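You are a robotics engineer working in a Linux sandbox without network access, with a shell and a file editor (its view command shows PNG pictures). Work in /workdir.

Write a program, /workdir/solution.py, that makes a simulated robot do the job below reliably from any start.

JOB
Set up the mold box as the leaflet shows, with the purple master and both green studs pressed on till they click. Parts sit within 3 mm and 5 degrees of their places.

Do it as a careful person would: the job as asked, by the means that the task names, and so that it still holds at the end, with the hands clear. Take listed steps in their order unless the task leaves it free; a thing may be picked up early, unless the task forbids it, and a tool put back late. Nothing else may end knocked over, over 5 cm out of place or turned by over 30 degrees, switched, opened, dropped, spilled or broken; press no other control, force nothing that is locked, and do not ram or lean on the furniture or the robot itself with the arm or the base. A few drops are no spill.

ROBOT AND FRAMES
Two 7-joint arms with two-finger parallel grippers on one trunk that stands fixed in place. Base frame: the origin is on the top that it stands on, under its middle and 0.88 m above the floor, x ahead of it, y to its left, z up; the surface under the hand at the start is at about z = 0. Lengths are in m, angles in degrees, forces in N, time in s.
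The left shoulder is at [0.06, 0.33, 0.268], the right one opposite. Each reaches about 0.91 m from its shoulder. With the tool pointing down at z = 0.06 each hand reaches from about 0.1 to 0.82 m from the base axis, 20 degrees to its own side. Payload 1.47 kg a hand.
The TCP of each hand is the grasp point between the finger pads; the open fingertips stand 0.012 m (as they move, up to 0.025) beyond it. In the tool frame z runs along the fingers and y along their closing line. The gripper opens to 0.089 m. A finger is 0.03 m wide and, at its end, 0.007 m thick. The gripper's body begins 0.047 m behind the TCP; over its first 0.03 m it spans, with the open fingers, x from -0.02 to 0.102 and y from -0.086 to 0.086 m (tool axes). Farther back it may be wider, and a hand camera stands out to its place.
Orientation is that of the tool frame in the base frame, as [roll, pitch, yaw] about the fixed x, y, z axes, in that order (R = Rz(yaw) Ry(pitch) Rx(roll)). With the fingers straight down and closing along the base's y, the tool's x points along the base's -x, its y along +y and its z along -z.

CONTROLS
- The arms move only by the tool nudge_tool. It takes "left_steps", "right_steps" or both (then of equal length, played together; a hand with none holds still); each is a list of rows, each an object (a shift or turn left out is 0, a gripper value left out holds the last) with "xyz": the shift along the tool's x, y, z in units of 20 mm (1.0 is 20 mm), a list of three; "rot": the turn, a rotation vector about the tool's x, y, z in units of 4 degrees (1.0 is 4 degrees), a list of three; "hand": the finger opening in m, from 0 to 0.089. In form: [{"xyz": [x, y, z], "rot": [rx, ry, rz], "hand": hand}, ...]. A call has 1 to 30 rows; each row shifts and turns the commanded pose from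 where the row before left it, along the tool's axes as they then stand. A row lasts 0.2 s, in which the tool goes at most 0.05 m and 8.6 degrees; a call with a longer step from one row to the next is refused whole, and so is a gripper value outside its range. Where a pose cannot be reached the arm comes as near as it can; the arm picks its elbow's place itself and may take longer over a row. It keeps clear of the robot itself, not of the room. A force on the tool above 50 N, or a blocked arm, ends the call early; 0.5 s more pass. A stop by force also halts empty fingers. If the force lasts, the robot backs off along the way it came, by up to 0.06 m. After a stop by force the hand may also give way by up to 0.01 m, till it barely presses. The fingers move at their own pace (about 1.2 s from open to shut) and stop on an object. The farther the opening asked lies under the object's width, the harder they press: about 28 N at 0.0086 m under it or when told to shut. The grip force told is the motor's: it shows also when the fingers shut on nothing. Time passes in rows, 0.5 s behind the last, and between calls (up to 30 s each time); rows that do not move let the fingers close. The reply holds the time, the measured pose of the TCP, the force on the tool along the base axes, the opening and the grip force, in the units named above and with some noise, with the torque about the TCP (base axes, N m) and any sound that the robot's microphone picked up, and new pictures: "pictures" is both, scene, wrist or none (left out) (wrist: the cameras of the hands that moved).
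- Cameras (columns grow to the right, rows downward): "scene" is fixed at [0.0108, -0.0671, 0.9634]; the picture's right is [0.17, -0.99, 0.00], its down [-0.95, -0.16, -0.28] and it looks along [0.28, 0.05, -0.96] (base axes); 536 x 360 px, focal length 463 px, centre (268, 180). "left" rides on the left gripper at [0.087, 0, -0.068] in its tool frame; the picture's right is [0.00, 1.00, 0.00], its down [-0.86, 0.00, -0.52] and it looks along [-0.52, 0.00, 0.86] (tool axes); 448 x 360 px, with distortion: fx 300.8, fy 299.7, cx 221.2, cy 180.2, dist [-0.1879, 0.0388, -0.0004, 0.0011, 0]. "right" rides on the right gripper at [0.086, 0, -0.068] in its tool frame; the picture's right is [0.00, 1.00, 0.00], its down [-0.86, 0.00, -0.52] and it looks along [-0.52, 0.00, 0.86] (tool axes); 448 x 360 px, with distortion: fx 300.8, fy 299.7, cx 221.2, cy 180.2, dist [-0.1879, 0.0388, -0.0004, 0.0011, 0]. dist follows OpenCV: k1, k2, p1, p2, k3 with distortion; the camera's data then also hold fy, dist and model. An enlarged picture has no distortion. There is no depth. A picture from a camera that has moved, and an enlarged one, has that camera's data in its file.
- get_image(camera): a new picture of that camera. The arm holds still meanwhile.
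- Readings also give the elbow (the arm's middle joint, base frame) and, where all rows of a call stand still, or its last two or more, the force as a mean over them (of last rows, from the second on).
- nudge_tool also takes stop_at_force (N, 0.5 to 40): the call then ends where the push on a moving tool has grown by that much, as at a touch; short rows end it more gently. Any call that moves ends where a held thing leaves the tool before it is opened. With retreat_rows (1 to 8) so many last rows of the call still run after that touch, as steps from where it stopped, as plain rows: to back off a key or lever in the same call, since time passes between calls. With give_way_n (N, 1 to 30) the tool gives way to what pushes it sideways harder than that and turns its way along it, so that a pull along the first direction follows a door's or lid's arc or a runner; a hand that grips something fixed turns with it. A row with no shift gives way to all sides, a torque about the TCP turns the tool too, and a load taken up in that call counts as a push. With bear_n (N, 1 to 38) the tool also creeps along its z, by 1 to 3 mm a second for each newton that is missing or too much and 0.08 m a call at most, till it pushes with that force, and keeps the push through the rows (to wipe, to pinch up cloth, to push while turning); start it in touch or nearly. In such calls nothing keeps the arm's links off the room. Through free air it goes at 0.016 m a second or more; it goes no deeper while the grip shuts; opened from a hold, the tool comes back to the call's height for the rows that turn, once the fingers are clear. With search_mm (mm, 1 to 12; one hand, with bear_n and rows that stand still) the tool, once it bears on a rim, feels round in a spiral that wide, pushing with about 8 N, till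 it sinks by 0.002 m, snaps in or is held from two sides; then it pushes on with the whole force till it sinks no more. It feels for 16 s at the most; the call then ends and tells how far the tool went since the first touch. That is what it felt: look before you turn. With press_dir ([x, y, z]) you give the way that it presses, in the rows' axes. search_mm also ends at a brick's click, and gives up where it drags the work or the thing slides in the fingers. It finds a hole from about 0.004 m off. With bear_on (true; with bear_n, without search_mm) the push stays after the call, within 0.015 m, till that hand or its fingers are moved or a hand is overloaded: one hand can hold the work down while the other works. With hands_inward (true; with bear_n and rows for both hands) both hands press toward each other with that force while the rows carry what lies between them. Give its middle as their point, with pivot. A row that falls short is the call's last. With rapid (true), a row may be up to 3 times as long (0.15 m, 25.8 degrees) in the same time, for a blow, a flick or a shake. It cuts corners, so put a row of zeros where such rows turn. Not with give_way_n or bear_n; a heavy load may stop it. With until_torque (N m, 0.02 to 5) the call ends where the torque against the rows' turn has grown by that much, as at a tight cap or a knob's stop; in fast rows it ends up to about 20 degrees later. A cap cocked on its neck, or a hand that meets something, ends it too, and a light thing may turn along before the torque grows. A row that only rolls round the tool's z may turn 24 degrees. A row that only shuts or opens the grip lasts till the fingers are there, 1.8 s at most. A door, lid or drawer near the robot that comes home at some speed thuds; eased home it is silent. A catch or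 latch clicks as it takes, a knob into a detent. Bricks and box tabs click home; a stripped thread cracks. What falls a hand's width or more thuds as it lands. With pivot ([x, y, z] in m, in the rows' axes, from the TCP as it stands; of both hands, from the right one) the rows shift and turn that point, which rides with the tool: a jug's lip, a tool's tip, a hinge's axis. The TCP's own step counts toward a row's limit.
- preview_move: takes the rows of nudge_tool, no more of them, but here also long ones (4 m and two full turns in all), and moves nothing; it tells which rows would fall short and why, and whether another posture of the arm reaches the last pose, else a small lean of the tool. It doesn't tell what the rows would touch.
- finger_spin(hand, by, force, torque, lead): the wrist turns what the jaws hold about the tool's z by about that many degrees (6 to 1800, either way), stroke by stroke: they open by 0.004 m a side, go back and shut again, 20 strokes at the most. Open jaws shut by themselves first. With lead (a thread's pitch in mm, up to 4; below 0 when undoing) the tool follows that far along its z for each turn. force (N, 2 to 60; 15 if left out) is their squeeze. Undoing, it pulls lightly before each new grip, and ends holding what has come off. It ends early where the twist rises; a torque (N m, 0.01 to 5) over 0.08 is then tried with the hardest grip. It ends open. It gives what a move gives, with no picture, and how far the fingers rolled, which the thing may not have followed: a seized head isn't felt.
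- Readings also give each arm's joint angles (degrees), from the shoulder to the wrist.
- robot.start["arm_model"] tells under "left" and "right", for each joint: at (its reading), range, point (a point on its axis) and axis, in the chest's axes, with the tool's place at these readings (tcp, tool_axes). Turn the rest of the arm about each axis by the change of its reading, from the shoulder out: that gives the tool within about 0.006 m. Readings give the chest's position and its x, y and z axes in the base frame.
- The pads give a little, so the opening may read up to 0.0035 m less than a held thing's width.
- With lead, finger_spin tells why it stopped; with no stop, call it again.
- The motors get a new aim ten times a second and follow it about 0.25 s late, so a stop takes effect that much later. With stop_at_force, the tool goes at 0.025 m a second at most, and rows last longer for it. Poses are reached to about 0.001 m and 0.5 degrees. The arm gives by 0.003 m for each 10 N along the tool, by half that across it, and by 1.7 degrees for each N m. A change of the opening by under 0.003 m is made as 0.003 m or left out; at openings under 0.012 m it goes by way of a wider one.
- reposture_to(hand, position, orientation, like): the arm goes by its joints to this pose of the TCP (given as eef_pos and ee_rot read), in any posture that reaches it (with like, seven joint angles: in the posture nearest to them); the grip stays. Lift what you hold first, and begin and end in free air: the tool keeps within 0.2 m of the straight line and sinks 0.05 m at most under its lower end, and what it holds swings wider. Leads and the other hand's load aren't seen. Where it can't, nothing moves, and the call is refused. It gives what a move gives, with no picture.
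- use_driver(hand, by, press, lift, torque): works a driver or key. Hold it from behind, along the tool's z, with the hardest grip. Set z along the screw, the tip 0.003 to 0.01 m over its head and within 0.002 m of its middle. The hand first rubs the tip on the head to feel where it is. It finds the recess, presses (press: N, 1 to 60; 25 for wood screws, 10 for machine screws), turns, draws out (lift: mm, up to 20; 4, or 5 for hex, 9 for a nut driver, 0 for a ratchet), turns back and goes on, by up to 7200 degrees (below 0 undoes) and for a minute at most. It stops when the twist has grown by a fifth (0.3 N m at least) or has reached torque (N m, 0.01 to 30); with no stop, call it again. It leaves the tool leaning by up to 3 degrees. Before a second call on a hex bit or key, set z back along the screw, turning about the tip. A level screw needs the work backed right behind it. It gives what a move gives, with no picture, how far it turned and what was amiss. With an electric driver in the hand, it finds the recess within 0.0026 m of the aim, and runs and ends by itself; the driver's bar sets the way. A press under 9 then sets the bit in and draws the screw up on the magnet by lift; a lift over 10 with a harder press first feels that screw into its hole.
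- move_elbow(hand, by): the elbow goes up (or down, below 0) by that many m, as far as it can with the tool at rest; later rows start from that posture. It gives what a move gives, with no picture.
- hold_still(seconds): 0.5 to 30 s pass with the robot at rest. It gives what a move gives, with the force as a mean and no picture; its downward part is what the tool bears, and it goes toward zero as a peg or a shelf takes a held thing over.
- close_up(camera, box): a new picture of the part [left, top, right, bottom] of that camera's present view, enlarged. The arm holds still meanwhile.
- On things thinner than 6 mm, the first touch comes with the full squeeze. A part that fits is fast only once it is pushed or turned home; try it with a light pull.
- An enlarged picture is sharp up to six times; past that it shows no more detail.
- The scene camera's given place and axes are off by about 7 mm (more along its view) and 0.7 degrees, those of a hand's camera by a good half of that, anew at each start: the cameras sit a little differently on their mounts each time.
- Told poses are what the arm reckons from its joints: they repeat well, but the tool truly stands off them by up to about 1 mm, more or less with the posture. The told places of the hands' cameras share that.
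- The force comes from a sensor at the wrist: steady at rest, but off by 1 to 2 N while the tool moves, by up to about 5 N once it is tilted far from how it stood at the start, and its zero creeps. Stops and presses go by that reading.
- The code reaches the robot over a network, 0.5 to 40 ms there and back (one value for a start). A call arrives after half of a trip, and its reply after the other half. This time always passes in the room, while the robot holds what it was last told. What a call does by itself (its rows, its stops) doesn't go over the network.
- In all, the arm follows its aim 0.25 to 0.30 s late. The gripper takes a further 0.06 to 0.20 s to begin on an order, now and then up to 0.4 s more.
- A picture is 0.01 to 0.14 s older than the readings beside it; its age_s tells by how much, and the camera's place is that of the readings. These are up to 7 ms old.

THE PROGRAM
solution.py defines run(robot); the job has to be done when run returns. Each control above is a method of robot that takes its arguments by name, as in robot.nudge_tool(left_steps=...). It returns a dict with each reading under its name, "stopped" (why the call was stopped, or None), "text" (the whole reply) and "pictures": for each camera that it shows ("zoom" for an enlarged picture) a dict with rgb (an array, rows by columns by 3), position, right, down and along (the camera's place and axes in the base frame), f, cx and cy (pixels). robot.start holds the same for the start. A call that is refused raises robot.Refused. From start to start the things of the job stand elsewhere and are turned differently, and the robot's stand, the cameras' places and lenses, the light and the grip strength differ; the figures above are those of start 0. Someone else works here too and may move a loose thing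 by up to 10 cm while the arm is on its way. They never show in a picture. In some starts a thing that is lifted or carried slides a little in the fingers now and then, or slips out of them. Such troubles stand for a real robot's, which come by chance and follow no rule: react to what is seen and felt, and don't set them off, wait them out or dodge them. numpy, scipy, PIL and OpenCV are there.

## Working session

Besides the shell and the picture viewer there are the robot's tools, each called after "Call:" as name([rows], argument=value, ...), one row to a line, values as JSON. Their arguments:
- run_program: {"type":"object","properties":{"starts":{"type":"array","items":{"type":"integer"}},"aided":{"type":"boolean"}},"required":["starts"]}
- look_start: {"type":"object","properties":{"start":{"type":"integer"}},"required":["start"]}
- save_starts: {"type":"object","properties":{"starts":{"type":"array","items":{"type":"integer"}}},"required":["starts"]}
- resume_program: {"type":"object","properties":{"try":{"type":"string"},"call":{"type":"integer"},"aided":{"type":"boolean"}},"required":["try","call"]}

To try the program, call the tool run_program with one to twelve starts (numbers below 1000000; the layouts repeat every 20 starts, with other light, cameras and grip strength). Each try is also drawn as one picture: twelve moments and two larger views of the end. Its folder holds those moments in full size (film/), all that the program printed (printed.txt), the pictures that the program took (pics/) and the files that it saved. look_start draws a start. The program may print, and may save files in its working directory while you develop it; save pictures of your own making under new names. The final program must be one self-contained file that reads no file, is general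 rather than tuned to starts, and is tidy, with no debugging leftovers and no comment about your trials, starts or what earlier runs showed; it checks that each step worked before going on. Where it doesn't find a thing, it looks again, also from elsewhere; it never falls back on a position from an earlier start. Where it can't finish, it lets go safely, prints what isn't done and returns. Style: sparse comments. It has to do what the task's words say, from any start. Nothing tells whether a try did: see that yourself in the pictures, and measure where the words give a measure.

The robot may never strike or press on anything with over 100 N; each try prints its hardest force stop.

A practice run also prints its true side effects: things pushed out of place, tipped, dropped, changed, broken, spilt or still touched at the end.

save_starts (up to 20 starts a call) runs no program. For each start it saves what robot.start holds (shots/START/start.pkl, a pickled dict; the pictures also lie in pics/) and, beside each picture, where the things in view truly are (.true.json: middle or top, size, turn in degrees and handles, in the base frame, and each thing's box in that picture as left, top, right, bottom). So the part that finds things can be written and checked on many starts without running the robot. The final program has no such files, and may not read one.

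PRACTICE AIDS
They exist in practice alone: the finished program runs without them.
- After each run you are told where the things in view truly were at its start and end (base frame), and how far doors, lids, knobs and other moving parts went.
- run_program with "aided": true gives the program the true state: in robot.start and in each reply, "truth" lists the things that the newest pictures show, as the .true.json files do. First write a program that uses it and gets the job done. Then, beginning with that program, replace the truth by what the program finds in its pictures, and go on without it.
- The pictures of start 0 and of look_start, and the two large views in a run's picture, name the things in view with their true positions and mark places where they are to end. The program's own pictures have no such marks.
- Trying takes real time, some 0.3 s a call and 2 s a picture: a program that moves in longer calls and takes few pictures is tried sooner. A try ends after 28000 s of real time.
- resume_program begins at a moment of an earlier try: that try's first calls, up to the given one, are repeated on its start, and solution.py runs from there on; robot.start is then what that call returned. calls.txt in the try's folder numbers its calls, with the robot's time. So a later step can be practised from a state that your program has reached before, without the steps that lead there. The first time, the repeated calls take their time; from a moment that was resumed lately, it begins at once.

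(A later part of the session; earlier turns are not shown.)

```bash
cd /workdir/dev; cat src/4_bench.py
```

```text
class Bench:
    """What is known of the work place, and the moves that look at it."""

    def __init__(self, robot):
        self.link = Link(robot)
        self.arms = left, right = Arm(self.link, 'left'), Arm(self.link, 'right')
        left.other, right.other = right, left
        self.arm = right
        self.board, self.base = None, None
        self.base_seen = self.surveyed = self.retrying = False
        self.parts, self.cleats, self.views, self.doubts = [], [], [], []
        self.zones = [block(pose(), (0.47, 1), (-2, 2), (0.42, 2))]

    def resting(self):
        return [part for part in self.parts if all(part is not arm.held for arm in self.arms)]

    def loose(self, kind):
        return [part for part in self.resting() if part.kind == kind and part.seat is None]

    def seated(self, kind):
        return [part for part in self.parts if part.kind == kind and part.seat is not None]

    def room(self):
        return STAND + self.zones

    def make_room(self, part):
        """Moves back the board and the keep-out zones where a part lies in them, as the real things must be behind it."""
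        def cleared(T, *shape, most=0.045):
            shifts = np.array([d * turn('z', a)[:, 0] for d in np.arange(0, most, 0.0005) for a in range(0, 360, 30)])
            corners = carry(part.T, OUTLINES[part.kind]) - shifts[:, None]
            return moved(T, shifts[np.argmax(distance([(T, *shape)], corners).min(1) > 0)]), *shape

        if part.bottom < 0.002:
            self.board = cleared(*solid(self.board, (*BOARD_HALF, BOARD_TOP)), most=0.003)[0]
        self.zones = [cleared(*zone) for zone in room_solids(self.board)]

    def airspace(self):
        high = [part.solid() for part in self.resting() if part.astray]
        return self.room() + high + [block(pose(), (-2, 2), (-2, 2), (-1, CLUTTER_TOP))]

    def things(self, without=None):
        solids = [part.solid() for part in self.resting() if part is not without] + self.cleats
        if self.base is not None:
            solids.append(block(self.base, (-BASE_HALF, BASE_HALF), (-BASE_HALF, BASE_HALF), (-BASE_HEIGHT, 0)))
            solids += [solid(self.base @ pose((x, y, 0)), (0.004, 0.004, PIN_HEIGHT), 0.004) for x, y in ((0, 0), *STUD_PINS)]
        return solids

    def obstacles(self, without=None):
        board = [] if self.board is None else [solid(self.board, (*BOARD_HALF, BOARD_TOP))]
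        return self.room() + self.things(without) + board + [block(pose(), (-2, 2), (-2, 2), (-1, 0))]

    def lift(self, arm):
        """Raises a hand, with what it holds, above everything on the board."""
        spheres = arm.tool_spheres()
        lowest = np.min(carry(arm.aim, spheres[:, :3])[:, 2] - spheres[:, 3])
        if lowest < CLUTTER_TOP + 0.004:
            arm.rise(arm.aim[2, 3] + CLUTTER_TOP + 0.012 - lowest, 0.012)

    def park(self, arm):
        if np.abs(arm.joints - arm.REST).max() > 0.3:
            self.lift(arm)
            arm.travel(arm.REST, self.airspace())

    def reach(self, options, arms=None):
        """Takes the fittest arm to the start of the best of some (path, bonus) and tells which that is."""
        paths, bonus = [path for path, _ in options], np.array([extra for _, extra in options])
        choices = []
        arms = arms or [arm for arm in self.arms if arm.held] or self.arms
        for arm in arms if options else ():
            postures, merit = arm.postures(paths, self.obstacles(), arm.other.joints if arm.other.held else arm.REST)
            own_side = np.clip(paths[0][0][1, 3] / 0.1, -1, 1) * (1 if arm.side == 'left' else -1)
            merit = merit + bonus + 0.15 * own_side + 0.1 * (arm is self.arm)
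            choices += [(merit[i], i, arm, postures[i]) for i in np.flatnonzero(np.isfinite(merit))]
        problem, failed = Unreachable('out of reach'), []
        for _, i, arm, q in sorted(choices, key=lambda choice: -choice[0]):
            T = paths[i][0]
            if len(failed) > 7 or sum(other is arm and np.abs(T - F)[:, 2:].max() < 0.03 for other, F in failed) > 1:
                continue
            if self.board is not None and not arm.other.held:
                self.park(arm.other)
            self.lift(arm)
            self.arm = arm
            try:
                arm.travel(q, self.airspace(), T)
                arm.preview(paths[i][1:])
                return i
            except Unreachable as error:
                problem = error
                failed.append((arm, T))
        raise problem

    def overview(self, point, slant=0, headings=(180, 0, 90, -90), arms=None, distance=0.35):
        """A wide picture of a point, along a line that leans by about `slant` toward one of the headings."""
        offset = CAMERA + turn('y', -SIGHT_ANGLE) @ (0, 0, distance)
        self.reach([([tool_at(point, heading, SIGHT_ANGLE - slant - more, offset)], -0.1 * i - more / 30)
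                    for i, heading in enumerate(headings) for more in (0, 10)], arms)
        return self.arm.look()

    def in_front(self, point, leeway=0):
        x, y = point[:2] - self.board[:2, 3]
        return x < 0.125 + leeway and -0.44 < y < 0.5

    def over_base(self, point, margin=0.002):
        return self.surveyed and np.abs(carry(np.linalg.inv(self.base), point)[:2]).max() < BASE_HALF + margin

    def guess_wall(self, kind, view, outline, place):
        """Pose of a wall that stands on the board, else a rough one of a wall that has gone astray."""
        planes, (along, length) = view.tangents(outline, place, []), long_axis(view, outline, place[2])
        if self.over_base(place):
            if len(planes) < 20 or view.share_on(outline, [part for part in self.loose(kind) if part.upright], 1.2) > 0.7:
                return None
            return pose(view.on_plane(view.pixels(place), 0.06)[0], turn('xz', (90, along)))
        if len(planes) < 40 or not 0.1 < length < 0.2:
            return None
        T, misfit = fit_outline(kind, planes, lambda x: level(*(place + (*x[:2], 0)), along + x[2]), (0.02, 0.02, 20))
        return T if misfit < 1.0 else pose(place, turn('xz', (90, along)))

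    def note_parts(self, whole):
        """Adds the loose parts that a wide picture shows and forgets those that are gone from their places."""
        for kind, half in HALF.items():
            found, view = [], whole.without(self.seated(kind) if kind in WALLS else [])
            for place, area, outline in view.blobs(kind, BOARD_TOP + half[2]):
                # The foot of the leaflet, whose print has the same colours, counts only in the search for a lost part.
                if not self.in_front(place, 0.035 * (self.surveyed and self.lacking(kind))):
                    continue
                if view.share_on(outline, self.seated(kind), 1.2) > 0.7:
                    continue
                if kind in WALLS:
                    found.append(self.guess_wall(kind, view, outline, place) if area > 4e-4 else None)
                elif 0.3 < area / (4 * half[0] * half[2]) < 3:
                    higher = view.on_plane(view.pixels(place), place[2] + BASE_HEIGHT)[0]
                    found.append(pose(higher if self.over_base(higher) else place))
            found = [Part(kind, T) for T in found if T is not None]
            for part in self.loose(kind) + ([] if kind in WALLS else self.seated(kind)):
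                near = [new for new in found if np.linalg.norm(new.p[:2] - part.p[:2]) < (0.06 if part.astray and new.astray else 0.02)]
                if near:
                    new = min(near, key=lambda new: np.linalg.norm(new.p - part.p))
                    found.remove(new)
                    if part.astray and not new.astray:
                        part.T = new.T
                elif part.seat is None and view.lacks(part, self.things(part)):
                    self.parts.remove(part)
            for new in found:
                if (new.upright and not self.over_base(new.p)) or (self.surveyed and self.lacking(kind)):
                    self.parts.append(new)

    def note_base(self, view, near=None):
        """Updates the base from a picture and gives the dots found, if any."""
        prior = self.base if near is None else near
        z = BOARD_TOP + BASE_HEIGHT if prior is None else prior[2, 3]
        windows = [(np.r_[view.eye[:2], z], 0.28)]
        if prior is not None:
            windows.insert(0, (prior[:3, 3], 0.085))
        for centre, half in windows:
            dots = [dot for dot in find_dots(view, centre, half) if dot[1][0] < self.board[0, 3] + 0.135]
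            guess, matched = match_dots(dots, prior)
            if matched:
                self.place_base(fit_base([(view, matched)], guess)[0])
                return matched
        return None

    def place_base(self, T):
        for part in self.parts:
            if part.seat is not None:
                part.sit(T, part.seat, part.drift)
        self.base, self.base_seen = T, True

    def scan(self, x, y, *how):
        view = self.overview(carry(self.board, (x, y, BOARD_TOP)), *how)
        if not self.base_seen or self.surveyed:
            self.note_base(view)
        if self.arm.calibrated:
            self.note_parts(view)
        return view

    def search(self, found, near):
        """Looks over the table, place by place, until `found` holds."""
        spots = [(0, 0), (0, 0.24), (0, -0.24), (0, 0.22, 22, (-90, -70, -110)), (0, -0.22, 22, (90, 70, 110)),
                 (-0.1, 0.12), (-0.1, -0.12), (0.04, 0.11, 20), (0.04, -0.11, 20), (-0.05, 0.34), (-0.05, -0.34),
                 (0, 0.3, 15, (90, 45, 135, 0)), (0, -0.3, 15, (-90, -45, -135, 0))]
        spots.sort(key=lambda spot: np.linalg.norm(carry(self.board, (*spot[:2], 0))[:2] - near[:2]))
        for spot in spots:
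            if found():
                break
            with contextlib.suppress(Unreachable):
                self.scan(*spot)
        return bool(found())

    def trusted(self, part):
        return part.seat is not None or all(np.linalg.norm(part.p[:2] - place[:2]) > 0.025 for place in self.doubts)

    def lacking(self, kind):
        return sum(part.kind == kind and self.trusted(part) for part in self.parts) < COUNT[kind]

    def all_known(self):
        return not any(map(self.lacking, COUNT))

    def find_board(self):
        self.views = []
        for x, y in ((0.27, -0.06), (0.22, -0.15), (0.3, -0.12)):
            self.views.append(self.overview((x, y, 0), arms=self.arms[1:], distance=0.46))
            self.board = fit_board(self.views)
            if self.board is not None:
                break
        else:
            raise GiveUp('the board was not found')
        self.zones = room_solids(self.board)
        self.note_base(self.views[-1])
        self.views += [self.scan(0, -0.24), self.scan(0, 0.24)]
        self.board = fit_board(self.views, self.board)

    def find_parts(self):
        self.board = fit_board(self.views, self.board)
        self.zones = room_solids(self.board)
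        for view in self.views[-2:]:
            self.note_parts(view)
        for side in (-1, 1):
            self.scan(0, 0.22 * side, 22, [heading * side for heading in (-90, -70, -110)])
        self.search(self.all_known, self.board[:3, 3])
        self.cleats = [solid(at_height(part.T, 0.01), (0.031, 0.0095, 0.01)) for part in self.parts
                       if part.kind in WALLS and part.upright]
        self.surveyed = True

    def need_base(self):
        if not self.search(lambda: self.base_seen, (self.arm.pose if self.base is None else self.base)[:3, 3]):
            raise GiveUp('the base was not found')

    def measure_base(self):
        """Measures the base from where the hand stands and tells whether it is still about where it was."""
        before = self.base
        self.base_seen = bool(self.note_base(self.arm.look()))
        return self.base_seen and np.linalg.norm(self.base[:3, 3] - before[:3, 3]) < 0.012 and np.abs(self.base - before).max() < 0.15

    def calibrate(self, arm):
        """Finds how the camera truly sits on the hand, from the base's dots seen from all sides."""
        self.need_base()
        sightings = []
        for side, z, aside in ((180, 0.125, -0.035), (90, 0.125, 0.035), (0, 0.125, -0.035), (-90, 0.125, 0.035),
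                               (0, 0.23, 0), (180, 0.23, 0)):
            before = self.base
            try:
                self.reach([([tool_at((*before[:2, 3], z), side + d, 0, (0, aside, 0))], -abs(d) / 60)
                            for d in (0, -20, 20, -40, 40)], [arm])
            except Unreachable:
                continue
            view = arm.look()
            matched = self.note_base(view)
            if matched and len(matched) > 1:
                sightings.append((view, matched))
        if len(sightings) < 4:
            self.base_seen = False
            raise Setback('too few views of the base')
        base, mount, misfit = fit_base(sightings, at_height(self.base, BOARD_TOP + BASE_HEIGHT), arm.mount)
        if misfit > 0.002:
            raise Setback('the base moved while it was measured')
        arm.mount, arm.calibrated = mount, True
        self.place_base(base)

    def outline(self, part, rough=False):
        """An enlarged picture of a part from where the hand stands, with its outline and rough place if it is there."""
        x, y, z = HALF[part.kind]
        alike = [other for other in self.resting() if other.kind == part.kind and other is not part]
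        view = self.arm.look(part.p, max(x, z) + (0.045 if rough else 0.018)).without(alike)
        blobs = view.blobs(part.kind, part.p[2], 5)
        place, _, outline = min((blob for blob in blobs if blob[1] > y * z), key=lambda blob: np.linalg.norm(blob[0] - part.p),
                                default=(None, None, None))
        if place is None or np.linalg.norm(place - part.p) > (0.06 if rough or part.kind in WALLS else 0.012 + 0.5 * x):
            return view, None, None
        if part.kind in WALLS:
            # Other things and the sheen cut a wall's patch into pieces.
            outline = np.vstack([outline] + [piece for spot, area, piece in blobs
                                             if area > 2e-5 and view.share_on(piece, [part], 1) > 0.9
                                             or rough and area > 2e-4 and np.linalg.norm(spot - part.p) < 0.07 and self.in_front(spot)])
            if rough:
                place = view.on_plane(cv2.minAreaRect(outline)[0], part.p[2])[0]
        return view, outline, place

    def lose(self, part):
        self.parts.remove(part)
        if part.astray:
            self.doubts.append(part.p)
        self.note_parts(self.arm.look())
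        raise Setback(f'the {NAMES[part.kind]} is not where it was')

    def inspect(self, part):
        """Measures the full pose of a part from two sides."""
        views, outlines, places, wall = [], [], [], part.kind in WALLS
        rough = part.astray or (not wall and self.over_base(part.p, 0.02))
        radius, near = HALF[part.kind][0], 0.16 if wall else max(0.085, 0.128 - part.p[2])
        rim = part.p + np.array([(radius * math.cos(a), radius * math.sin(a), 0) for a in np.arange(0, 6, 0.78)])
        ways = [(h, 0, near, 0) for h in range(0, 360, 15)]
        ways += [(h, *way) for h in range(0, 360, 30) for way in ((-20, near, -0.5), (-35, near + 0.03, -1), (0, near + 0.08, -1))]
        for _ in range(2):
            options = []
            for heading, tilt, back, bonus in ways:
                T = tool_at(part.p, heading, tilt, (0, 0, back))
                eye = carry(T, CAMERA)
                if not views or angle_between(eye - part.p, views[0].eye - part.p) > 27:
                    variety = self.arm.random.random() * self.retrying
                    options.append(([T], bonus + variety + 2 * np.mean(sight_gap(eye, rim, self.things(part)) > 0.002)))
            self.reach(options, [self.arm] if views else None)
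            view, outline, place = self.outline(part, rough)
            if outline is None:
                self.lose(part)
            part.T = pose(place, part.T[:3, :3])
            views.append(view)
            outlines.append(outline)
            places.append(place)
        if rough:
            part.T = pose(crossing_point([view.eye for view in views], places), part.T[:3, :3])
        planes = [view.tangents(outline, part.p, self.things(part)) for view, outline in zip(views, outlines)]
        if min(map(len, planes)) < 15:
            self.lose(part)
        planes, flip = np.vstack(planes), turn('x', 180)
        if wall:
            starts = [turn('xz', (roll, azimuth(part.T[:3, 0]) + d)) for roll in (0, -45, 45, 90) for d in (0, -25, 25)]
        else:
            starts = [np.eye(3), flip] + [turn('yz', (90, a)) for a in range(0, 360, 45)]
        part.T, misfit = fit_free(part.kind, planes, part.p, starts)
        # Where both ends show nearly the same outline, the hole or the slots tell them apart.
        if (tilt_of(part.T) > 40 if wall else abs(tilt_of(part.T) - 90) > 50) and sum(view.shows_inverted(part) for view in views) > 0:
            part.T, misfit = fit_free(part.kind, planes, part.p, [part.T[:3, :3] @ flip])
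        if misfit > 1.5:
            self.parts.remove(part)
            self.doubts.append(part.p)
            raise Setback(f'that was no {NAMES[part.kind]}')
        part.T = settled(part)
        self.make_room(part)

    def refine(self, part, lengthwise=0.01):
        """Measures a part from where the hand stands and gives the misfit to resting as it did."""
        start, (view, outline, place) = part.T, self.outline(part)
        planes = [] if outline is None else view.tangents(outline, place, self.things(part))
        if len(planes) < 15:
            return np.inf
        frame = turn('z', azimuth(start[:3, 0]))
        turning = 5 if tilt_of(start) > 45 or part.kind in WALLS else 1e-3
        T, misfit = fit_outline(part.kind, planes, lambda x: pose(start[:3, 3] + frame[:, :2] @ x[:2], turn('z', x[2]) @ start[:3, :3]),
                                (lengthwise, 0.01, turning))
        if np.linalg.norm(T[:3, 3] - start[:3, 3]) > 0.015:
            return np.inf
        part.T = T
        return misfit

    def face_wall(self, part):
        """Takes a camera to the side of a standing wall, where both of its ends show alike."""
        along = azimuth(part.T[:3, 0])
        self.reach([([tool_at((*part.p[:2], 0.165), along + side + d, tilt)], -abs(d) / 40 - abs(tilt) / 30)
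                    for side in (90, -90) for d in (0, -25, 25) for tilt in (0, -15, 12)])

    def sits(self, part):
        """Measures a wall against its seat from where the hand stands."""
        misfit = self.refine(part)
        miss = np.linalg.inv(self.base @ part.seat) @ part.T
        along, across, _ = miss[:3, 3]
        part.sit(self.base, part.seat, along if part.kind == 'blue' else 0)
        return misfit < 1.2 and abs(along) < 0.004 and abs(across) < 0.003 and abs(azimuth(miss[:3, 0])) < 3

    def box_is_sound(self):
        """Checks the walls last put in, from a corner or two; one that is amiss counts as loose again."""
        suspects = self.seated('orange') or self.seated('blue')
        for corner in (45, 135):
            if suspects:
                heading = azimuth(self.base[:3, 0]) + corner
                self.note_base(self.overview(self.base[:3, 3] + (0, 0, 0.02), 20, (heading, heading + 180), distance=0.26))
                suspects = [part for part in suspects if not self.sits(part)]
        for part in suspects:
            print(f'One {NAMES[part.kind]} does not sit right.')
            part.seat = None
        return not suspects
```

```bash
cd /workdir/dev; cat src/5_job.py
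```

```text
class Job(Bench):
    """Handles the parts."""

    def finger_room(self, part, T, width, solids, least):
        """The merit and the opening of a grasp at T, if the hand has at least so much room there."""
        if all(np.abs(T[:3, :3] - R).max() > 0.1 for R in part.failed_grasps):
            lowest = min(carry(T, (x, y, tip_reach(width)))[2] for x in (-0.015, 0.015) for y in (-width / 2, width / 2))
            near = [s for s in solids if s[0][2, 3] + np.abs(s[0][2, :3]) @ s[1] > lowest - 0.001]
            for spare, needed in ((0.018, 0.004), (0.011, 0.003), (0.006, least)):
                opening = min(0.089, width + spare)
                gap = sphere_gap(near, np.vstack([BODY_SPHERES, finger_spheres(opening)]), T)
                if gap > needed:
                    return np.interp(gap, (0, 0.003, 0.006), (-2, 0.5, 1)) + 30 * spare, opening
        return -np.inf, None

    def grasps(self, part, ways, least=0.002):
        """The best clear grasp for each direction, as (merit, tool pose, width, opening).

        A way is (heading, tilt, where along the tool's x the part is to sit, bonus)."""
        corners, bottom, solids, best = carry(part.T, OUTLINES[part.kind]), part.bottom, self.obstacles(part), {}
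        tips = [TIP_HEIGHT[part.kind]] + [0.0055] * (part.kind == 'stud' and not least)
        for (heading, tilt, offset, bonus), tip in itertools.product(ways, tips):
            width = np.ptp(corners @ turn('z', heading)[:, 1])
            T = tool_at(part.p, heading, tilt, (offset, 0, tip_reach(width)))
            corner = min(carry(T, (x, 0, tip_reach(width)))[2] for x in (-0.015, 0.015))
            T = moved(T, (0, 0, bottom + max(tip - part.p[2], 0.002 - corner)))
            if part.kind == 'stud':
                hold = pad_hold(carry(np.linalg.inv(T), corners), width)
                if hold < 0.0005:
                    continue
                bonus -= 600 * max(0, 0.004 - hold)
            merit, opening = self.finger_room(part, T, width, solids, least)
            merit += bonus - abs(tilt) / 15
            if merit > best.get((heading, tilt), [-np.inf])[0]:
                best[heading, tilt] = merit, T, width, opening
        return list(best.values())

    def stray_grasps(self, part):
        """Clear grasps on a wall in any pose, by its faces or by its long edges."""
        solids, found = self.obstacles(part), []
        for axis, sign, pitch, along in itertools.product((1, 2), (1, -1), (0, -15, 15, -30, 30), (0.05, 0.04, 0.022, 0)):
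            y, width = sign * part.T[:3, axis], 2 * HALF[part.kind][axis]
            if abs(y[2]) > 0.75:
                continue
            down = (y[2] * y - (0, 0, 1)) / math.sqrt(1 - y[2] ** 2)
            R = np.c_[np.cross(y, down), y, down] @ turn('y', pitch)
            point = part.p + along * part.T[:3, 0] * np.sign(part.T[:3, 0] @ R[:, 0])
            for rank, deep in enumerate((-0.003, -0.012) if axis == 1 else (0.008, 0.004, 0.001)):
                T = pose(point - R[:, 2] * (tip_reach(width) - deep), R)
                merit, opening = self.finger_room(part, T, width, solids, 0)
                if opening:
                    merit += 15 * min(along, 0.08 - along) * (1 if axis == 2 else -1) + (axis == 1 and part.T[2, 2] > 0)
                    found.append((merit - 0.25 * rank - angle_between(R[:, 2], (0, 0, -1)) / 30, T, width, opening))
                    break
        return found

    def straddle(self, T, shifts):
        """Brings the open fingers to T; where a fingertip lands on something, it tries a little to the side."""
        arm = self.arm
        for shift in shifts:
            goal = T @ pose((shift, 0, 0))
            if shift:
                arm.slide(at_height(goal, arm.aim[2, 3] + 0.004), 0.003, stop=5)
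            if not arm.slide(goal, 0.005, stop=5) or arm.pose[2, 3] < goal[2, 3] + 0.002:
                return True
        return False

    def pick(self, part, grasps):
        name, wall = NAMES[part.kind], part.kind in WALLS
        hover = max(0.125, part.bottom + (0.15 if wall else 0.07))

        def path(T):
            back = T @ pose((0, 0, -0.04)) if wall else moved(T, (0, 0, 0.04))
            return [at_height(back, max(hover, back[2, 3] + 0.02)), back, T]

        part.tries += 1
        _, T, width, opening = grasps[self.reach([(path(T), merit) for merit, T, _, _ in grasps])]
        arm, before = self.arm, part.T
        arm.grip(opening)
        hidden = sight_gap(carry(arm.pose, CAMERA), part.p[None], self.things(part))[0] < 0.003
        # Seen end on, a wall hardly shows its place along its length.
        if not hidden and self.refine(part, 1e-5 if wall else 0.01) > (5.5 if wall else 1.2):
            self.lose(part)
        above, back, T = path(T if wall and not part.upright else part.T @ np.linalg.inv(before) @ T)
        arm.go(moved(above, (0, 0, -0.01)))
        part.failed_grasps.append(T[:3, :3])
        if arm.slide(back, 0.005, stop=5) or not self.straddle(T, (0,) if wall else (0, 0.002, -0.002)):
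            raise Setback(f'the fingers met something at the {name}')
        arm.grip(0)
        if not 2 * min(HALF[part.kind]) - 0.003 < arm.opening < width + (0.008 if part.astray else 0.0035):
            arm.grip(opening)
            raise Setback(f'the fingers missed the {name}')
        part.failed_grasps, part.tries = [], 0
        arm.held, arm.in_hand = part, between_pads(part.kind, np.linalg.inv(arm.pose) @ part.T, arm.opening)
        if wall and 3 < tilt_of(part.T) < 45:
            # Drawn out along its slots, it leaves behind a wall that it crosses.
            arm.slide(moved(arm.aim, 0.03 * part.T[:3, 2]), 0.003)
        self.lift(arm)

    def let_go(self, spare):
        arm = self.arm
        arm.held.T = arm.pose @ arm.in_hand
        arm.held = None
        arm.grip(min(0.089, arm.opening + spare))

    def above(self, T):
        """The tool pose straight over T from which the hand and its load clear everything on the board."""
        spheres = self.arm.tool_spheres()
        lowest = np.min(carry(T, spheres[:, :3])[:, 2] - spheres[:, 3])
        return moved(T, (0, 0, max(0.02, CLUTTER_TOP + 0.012 - lowest)))

    def set_down(self, places, tilts, roll=0):
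        """Puts the held part down at the best of some (point, heading, bonus), with the tool tilted."""
        arm, options = self.arm, []
        part = arm.held
        for (point, heading, bonus), (tilt, extra) in itertools.product(places, tilts):
            T = tool_at(point, heading, tilt, arm.in_hand[:3, 3]) @ pose(R=turn('x', roll))
            T = moved(T, (0, 0, point[2] - Part(part.kind, T @ arm.in_hand).bottom))
            options.append(([self.above(T), T], bonus + extra))
        T = options[self.reach(options, [arm])][0][1]
        if not arm.slide(moved(T, (0, 0, 0.012)), 0.005, stop=5) and not arm.slide(moved(T, (0, 0, -0.03)), 0.001, stop=2.5):
            raise Setback(f'nothing bore the {NAMES[part.kind]}')
        self.let_go(0.016)
        part.T = settled(Part(part.kind, T @ arm.in_hand))
        self.lift(arm)

    def free_spots(self, part, count=4):
        """The clearest places on the board, each with its merit; a wall is to lie across the board."""
        grid = np.array([(x, y, BOARD_TOP) for x in np.arange(-0.06, 0.041, 0.02) for y in np.arange(-0.16, 0.161, 0.01)])
        length = np.outer(np.linspace(-1, 1, 5), (0.045 * (part.kind in WALLS), 0, 0))
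        gap = distance(self.things(part) + self.room(), carry(self.board, grid[:, None] + length) + (0, 0, 0.01)).min(1)
        gap = np.minimum(gap, BOARD_HALF[0] - np.abs(grid[:, 0]) - length.max() / 2)
        spots = carry(self.board, grid)
        merit = np.minimum(gap, 0.055) / 0.02 - 2 * np.linalg.norm(spots - part.p, axis=1)
        best = []
        for i in np.argsort(-merit):
            if len(best) < count and all(np.linalg.norm(spots[i] - spot) > 0.03 for spot, _ in best):
                best.append((spots[i], merit[i]))
        return best

    def put_aside(self):
        """Puts the held part on a clear place: a wall level, the master or a stud with its top toward the robot."""
        arm = self.arm
        spots = self.free_spots(arm.held)
        if arm.held.kind in WALLS:
            pitch = wrap(math.degrees(math.atan2(arm.in_hand[2, 0], arm.in_hand[0, 0])), 180)
            # Held by its faces and not right way up, it is laid flat.
            topple = arm.opening < BY_FACES and arm.in_hand[2, 2] > -0.7
            self.set_down([(spot, heading, merit) for spot, merit in spots for heading in (0, 180)],
                          [(pitch, 0), (0, -9)] if abs(pitch) < 46 else [(0, 0)], 20 * topple)
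        else:
            heading = 180 + azimuth(arm.in_hand[:3, 2])
            self.set_down([(spot, heading + d, merit - abs(d) / 200) for spot, merit in spots
                           for d in (0, -45, 45, -90, 90, 180)], [(0, 0)])

    def relocate(self, part):
        """Moves a part to a clear place, by any grasp that there is room for; a wall is stood up there."""
        if part.kind in WALLS:
            self.pick(part, self.stray_grasps(part))
            if self.arm.opening > BY_FACES:
                self.hand_over()
        else:
            def askew(d):
                # Held aslant or by its round end, a lying stud may be squeezed out.
                return abs(wrap(d, 90)) / 8 + 3.5 * (part.kind == 'stud' and abs(wrap(d, 180)) > 45)

            toward, lying = azimuth(part.T[:3, 2]), abs(tilt_of(part.T) - 90) < 60
            square = azimuth(self.board[:3, 0]) - toward + np.arange(0, 360, 90)
            self.pick(part, self.grasps(part, [
                (toward + d, tilt, offset, -lying * askew(d) - 40 * abs(offset))
                for d in [*range(0, 360, 15), -7, 7, 173, 187, *square] for tilt in (0, -16, 16, -30, 30, 40)
                for offset in np.arange(-0.018, 0.0121, 0.0015)], 0))
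        self.put_aside()

    def turn_up(self, part):
        """Turns a stud or the master toward upright."""
        tilt, toward = tilt_of(part.T), azimuth(part.T[:3, 2])
        self.pick(part, self.grasps(part, [(toward + d, 0, offset, 60 * offset) for offset in (-0.005, -0.008)
                                           for d in (range(0, 360, 15) if tilt > 170 else [0])]))
        if part.kind == 'stud' and abs(tilt - 90) < 20:
            # The seated master is the one support that leaves room for a nearly level hand.
            top = self.base[:3, 3] + (0, 0, 2 * HALF['master'][2])
            self.set_down([(top + turn('z', h) @ (0.003, 0, 0), h, 0) for h in range(0, 360, 20)], [(75, 0), (68, -0.5)])
            part.T = pose(top + (0, 0, HALF['stud'][2]))
        else:
            self.set_down([(spot, h, merit) for spot, merit in self.free_spots(part) for h in range(0, 360, 45)],
                          [(65, 0), (56, -0.3)])

    def hand_over(self):
        """Passes a wall that is held by its long edges to the other hand, which takes it by its faces."""
        giver, taker, part = self.arm, self.arm.other, self.arm.held
        holding = np.linalg.inv(giver.in_hand)
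        away = -np.sign(giver.in_hand[0, 0])
        along = carry(holding, (0, 0, tip_reach(giver.opening)))[0] + 0.051 * away
        grasp = tool_at((along, 0, 0.005), 90 - 90 * away, -12, (0, 0, tip_reach(0.006)))
        meetings = [pose((x, 0, 0.22), turn('xz', (roll, yaw)))
                    for x in (0.25, 0.31) for roll in (-35, 35, -55, 55) for yaw in range(0, 360, 30)]
        postures, merit = giver.postures([[T @ holding] for T in meetings], self.airspace(), taker.REST)
        paths = [[T @ grasp @ pose((0, 0, -0.06)), T @ grasp] for T in meetings]
        fit = np.flatnonzero(np.isfinite(merit))
        merit[fit] += [taker.postures([paths[i]], self.airspace(), postures[i])[1][0] for i in fit]
        best = merit.argmax()
        if not np.isfinite(merit[best]):
            raise Setback('there is no room for the hands to meet')
        giver.travel(postures[best], self.airspace(), meetings[best] @ holding)
        self.reach([(paths[best], 0)], [taker])
        taker.grip(0.028)
        taker.go(giver.pose @ giver.in_hand @ grasp, 0.005, stop=5)
        taker.grip(0)
        if abs(taker.opening - 2 * HALF[part.kind][1]) > 0.003:
            taker.grip(0.028)
            taker.slide(paths[best][0])
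            raise Setback('the hands did not meet')
        giver.held, taker.held, taker.in_hand = None, part, np.linalg.inv(grasp)
        giver.grip(0.075)
        giver.slide(giver.aim @ pose((0, 0, -0.06)))

    def hover_over_base(self, targets, bonus=lambda choice: 0):
        """Takes the hand over the best of the paths `targets()`, measures the base from there and gives that path."""
        for _ in range(4):
            self.need_base()
            paths = targets()
            hovers = [self.above(path[0]) if self.arm.held else at_height(path[0], 0.125) for path in paths]
            choice = self.reach([([hover, *path], bonus(i)) for i, (hover, path) in enumerate(zip(hovers, paths))])
            if self.measure_base():
                path = targets()[choice]
                self.arm.go(at_height(path[0], self.arm.aim[2, 3] - 0.004), 0.005, stop=4)
                return path
        raise Setback('the base does not stay in its place')

    def centre_base(self):
        """Draws an overhanging base onto the board, so that it cannot tip under a push."""
        self.need_base()
        local = carry(np.linalg.inv(self.board), self.base[:3, 3])[:2]
        need = np.clip(local, 0.049 - BOARD_HALF, BOARD_HALF - 0.049) - local
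        if np.linalg.norm(need) < 0.009:
            return
        shift = self.board[:3, :2] @ need
        goal = solid(moved(self.base, shift), (BASE_HALF, BASE_HALF, BASE_HEIGHT))
        for part in self.loose('master') + self.loose('stud'):
            if sphere_gap([goal], part.spheres(part.T)) < 0.015:
                self.inspect(part)
                with contextlib.suppress(Unreachable):
                    self.relocate(part)
        if self.arm.held:
            raise Setback('there is no room to put things aside')
        width, tip = (0.038, 0.014) if self.seated('master') else (0.008, 0.002)

        def paths():
            grasps = [tool_at(self.base[:3, 3] + (0, 0, tip + tip_reach(width)), azimuth(shift) + d)
                      for d in (90, -90, 60, -60, 120, -120)]
            return [[T, moved(T, shift)] for T in grasps]

        start, end = self.hover_over_base(paths, lambda choice: 0.3 * (choice < 2))
        arm = self.arm
        arm.grip(width + 0.012)
        arm.go(start, 0.005, stop=5)
        arm.grip(0)
        if abs(arm.opening - width) < 0.003:
            arm.slide(end, 0.003, stop=15)
            self.place_base(moved(self.base, arm.pose[:3, 3] - start[:3, 3]))
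        arm.grip(width + 0.012)
        arm.rise(0.125)
        if not self.measure_base() or np.linalg.norm(self.base[:2, 3] - end[:2, 3]) > 0.01:
            raise Setback('the base did not come along')

    def next_loose(self, kind):
        def sure():
            return [part for part in self.loose(kind) if self.trusted(part)]

        if not self.search(sure, self.arm.pose[:3, 3]) and not self.loose(kind):
            raise GiveUp(f'no loose {NAMES[kind]} was found')
        return min(sure() or self.loose(kind), key=lambda part: (part.astray, part.tries // 2, np.linalg.norm(part.p - self.base[:3, 3])))

    def take(self, kind, ways):
        """Takes a loose part in one of the `ways(part)`, after standing it up or moving it clear if need be."""
        for _ in range(7):
            part = self.next_loose(kind)
            standing_wall = kind in WALLS and part.upright
            if standing_wall:
                self.face_wall(part)
            if not standing_wall or self.refine(part) > 1.2:
                self.inspect(part)
            if part.astray:
                raise Setback(f'the {NAMES[kind]} does not stand on the board')
            try:
                if part.upright:
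                    return self.pick(part, self.grasps(part, ways(part)))
                if tilt_of(part.T) > 45:
                    self.turn_up(part)
                    continue
            except Unreachable:
                if self.arm.held:
                    raise
            self.relocate(part)
        raise Setback(f'the {NAMES[kind]} could not be stood up')

    def fit_on_pin(self, kind, seat):
        def outward():
            return azimuth(self.base[:3, :3] @ seat[:3, 3])

        def ways(_):
            if kind == 'master':
                return [(h, 0, 0, 0) for h in range(0, 360, 15)]
            return [(h, 0, offset, -abs(wrap(h - outward() - flip)) / 300)
                    for h in range(0, 360, 15) for offset, flip in ((-0.003, 0), (0.003, 180))]

        def paths():
            # A stud is held toward the master, so that the fingers pass beside it.
            headings = range(0, 360, 30) if kind == 'master' else [outward() + 180 * (arm.in_hand[0, 3] > 0)]
            return [[tool_at((self.base @ seat)[:3, 3], heading, 0, arm.in_hand[:3, 3])] for heading in headings]

        self.take(kind, ways)
        arm, part = self.arm, self.arm.held
        T, = self.hover_over_base(paths)
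        borne = arm.slide(moved(T, (0, 0, PIN_HEIGHT + 0.005)), 0.005, stop=5)
        borne = borne or arm.slide(moved(T, (0, 0, -0.004)), 0.0015, stop=5)
        for push in (lambda: arm.slide(moved(T, (0, 0, -0.004)), 0.0015, stop=9), arm.feel_for_hole, arm.feel_for_hole):
            if borne and 0.0035 < arm.pose[2, 3] - T[2, 3] < 0.018:
                push()
        if not borne or arm.pose[2, 3] > T[2, 3] + 0.0035:
            raise Setback(f'the {NAMES[kind]} did not go onto its pin')
        self.let_go(0.009)
        self.press_home(part)
        part.sit(self.base, seat)
        self.measure_base()

    def press_home(self, part):
        """Presses on the top of a part on its pin with shut fingers, until it has clicked."""
        arm = self.arm
        needed = 1 + len(self.seated('master') + self.seated('stud'))
        if self.link.clicks < needed:
            top = (*part.p[:2], self.base[2, 3] + 2 * HALF[part.kind][2])
            T = tool_at(top, azimuth(arm.aim[:3, 0]), 0, (np.sign(arm.in_hand[0, 3]) * 0.004, 0, tip_reach(0)))
            arm.go(moved(T, (0, 0, 0.014)), 0.01)
            arm.grip(0)
            if not arm.slide(moved(T, (0, 0, -0.004)), 0.002, stop=4) or arm.pose[2, 3] > T[2, 3] + 0.005:
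                raise Setback(f'the {NAMES[part.kind]} is not on its pin')
        for force, preload in ((20, 0), (38, 0), (38, 0.004), (38, 0.007)):
            if self.link.clicks < needed:
                if preload:
                    arm.slide(moved(arm.aim, (0, 0, -preload)), 0.002)
                arm.slide(moved(arm.aim, (0, 0, -0.03)), 0.001, stop=force)
        self.lift(arm)
        if self.link.clicks < needed:
            raise Setback(f'the {NAMES[part.kind]} did not click')

    def feel_down(self, T, z):
        """Lowers the held wall at about T until the hand is under z, feeling sideways where it sticks."""
        arm = self.arm
        for step in FEELING:
            goal = moved(T, turn('z', azimuth(T[:3, 0]))[:, :2] @ step)
            arm.slide(at_height(goal, arm.aim[2, 3]), 0.005, stop=8)
            arm.slide(at_height(goal, z - 0.008), 0.002, stop=7)
            if arm.pose[2, 3] < z:
                return True
        return False

    def lower_wall(self, T, seat):
        """Lowers the held wall into its seat, for which the tool's pose is about T."""
        arm, crossing = self.arm, self.arm.held.kind == 'orange'
        depth = 2 * HALF['blue'][2] if crossing else GROOVE_DEPTH
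        # A touch beside its place gives the height to reach, however deep the wall hangs in the fingers.
        beside = moved(T, self.base[:3, :3] @ (0.25 * seat[:3, 3] * (1, 1, 0) + 0.01 * crossing * seat[:3, 0]))
        arm.go(at_height(beside, arm.aim[2, 3]), 0.005, stop=4)
        if not (arm.slide(moved(beside, (0, 0, depth + 0.012)), 0.005, stop=4)
                or arm.slide(moved(beside, (0, 0, depth - 0.007)), 0.003, stop=3)) or arm.pose[2, 3] > T[2, 3] + depth + 0.02:
            return False
        floor = arm.pose[2, 3] - depth
        arm.rise(arm.pose[2, 3] + 0.003)
        if crossing:
            # Aimed at the slots where they are, it then draws the blue walls into line.
            first, second = sorted(self.seated('blue'), key=lambda part: part.seat[0, 3])
            slots = self.base @ seat @ level(0, (first.drift + second.drift) / 2, 0, math.degrees((second.drift - first.drift) / 0.08))
            if not self.feel_down(slots @ np.linalg.inv(self.base @ seat) @ T, floor + 0.02):
                return False
            first.drift = second.drift = 0.0
        return self.feel_down(T, floor + 0.003)

    def fit_wall(self, kind, seat):
        self.take(kind, lambda part: [(azimuth(part.T[:3, 0]) + flip, tilt, 0, 0) for flip in (0, 180) for tilt in (0, -18, 18)])
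        arm, part = self.arm, self.arm.held
        T, = self.hover_over_base(lambda: [[self.base @ seat @ level(0, 0, 0, flip) @ np.linalg.inv(arm.in_hand)] for flip in (0, 180)])
        if not self.lower_wall(T, seat):
            raise Setback(f'the {NAMES[kind]} did not go into its groove')
        self.let_go(0.01)
        part.sit(self.base, seat)

    def missing(self):
        return [(kind, seat) for kind, seat in PLAN if not any(part.seat is seat for part in self.parts)]

    def advance(self):
        """Does the next thing. Tells whether there was nothing left to do."""
        kind, seat = (self.missing() + [(None, None)])[0]
        # A stray wall that could not be taken waits, while it is not in the way and another one stands ready.
        ready = any(not part.astray for part in self.loose(kind))
        strays = [part for part in self.resting() if part.astray and (not ready or not part.tries or self.over_base(part.p, 0.03))]
        if kind in ('master', 'stud'):
            self.centre_base()
            self.fit_on_pin(kind, seat)
        elif kind and strays:
            topmost = max(strays, key=lambda part: part.p[2])
            self.inspect(topmost)
            if topmost.astray:
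                self.relocate(topmost)
        elif self.box_is_sound():
            if kind is None:
                return True
            self.fit_wall(kind, seat)
        return False

    def empty_fingers(self, arm, part):
        """After a slip: lets out, low over a clear place, what may have lodged between the fingers."""
        arm.grip(0)
        if arm.opening > 0.0008:
            poses = [tool_at(spot + (0, 0, 0.004), heading, 0, (0, 0, tip_reach(0.02)))
                     for spot, _ in self.free_spots(part) for heading in range(0, 360, 90)]
            arm.slide(poses[self.reach([([at_height(T, 0.15), T], 0) for T in poses], [arm])], 0.005, stop=4)
            arm.grip(0.025)
        arm.grip(0.05)

    def recover(self, setback):
        where = self.arm.pose[:3, 3]
        if isinstance(setback, Slipped):
            self.parts.remove(setback.part)
            self.empty_fingers(setback.arm, setback.part)
        self.lift(self.arm)
        for arm in self.arms:
            if arm.held:
                self.arm = arm
                self.put_aside()
        if self.surveyed:
            self.search(self.all_known, where)
            with contextlib.suppress(Unreachable):
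                self.scan(*carry(np.linalg.inv(self.board), self.base[:3, 3])[:2])

    def attempt(self, step, *arguments):
        setback = None
        for _ in range(10):
            try:
                self.retrying = setback is not None
                if setback:
                    self.recover(setback)
                return step(*arguments)
            except Setback as trouble:
                print('Setback:', trouble)
                setback = trouble
        raise GiveUp('too many setbacks')

    def work(self):
        self.attempt(self.find_board)
        for arm in self.arms:
            self.attempt(self.calibrate, arm)
        self.attempt(self.find_parts)
        if not any(self.attempt(self.advance) for _ in range(24)):
            raise GiveUp('the parts do not stay in their places')

    def withdraw(self):
        for arm in self.arms:
            if arm.held:
                self.arm = arm
                with contextlib.suppress(Setback):
                    self.put_aside()
            with contextlib.suppress(Setback):
                self.park(arm)


def run(robot):
    job = Job(robot)
    try:
        job.work()
        print('The mold box is set up.')
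    except GiveUp as reason:
        print(f"Not done, as {reason}. Not in place: {', '.join(NAMES[kind] for kind, _ in job.missing())}.")
    finally:
        job.withdraw()
```

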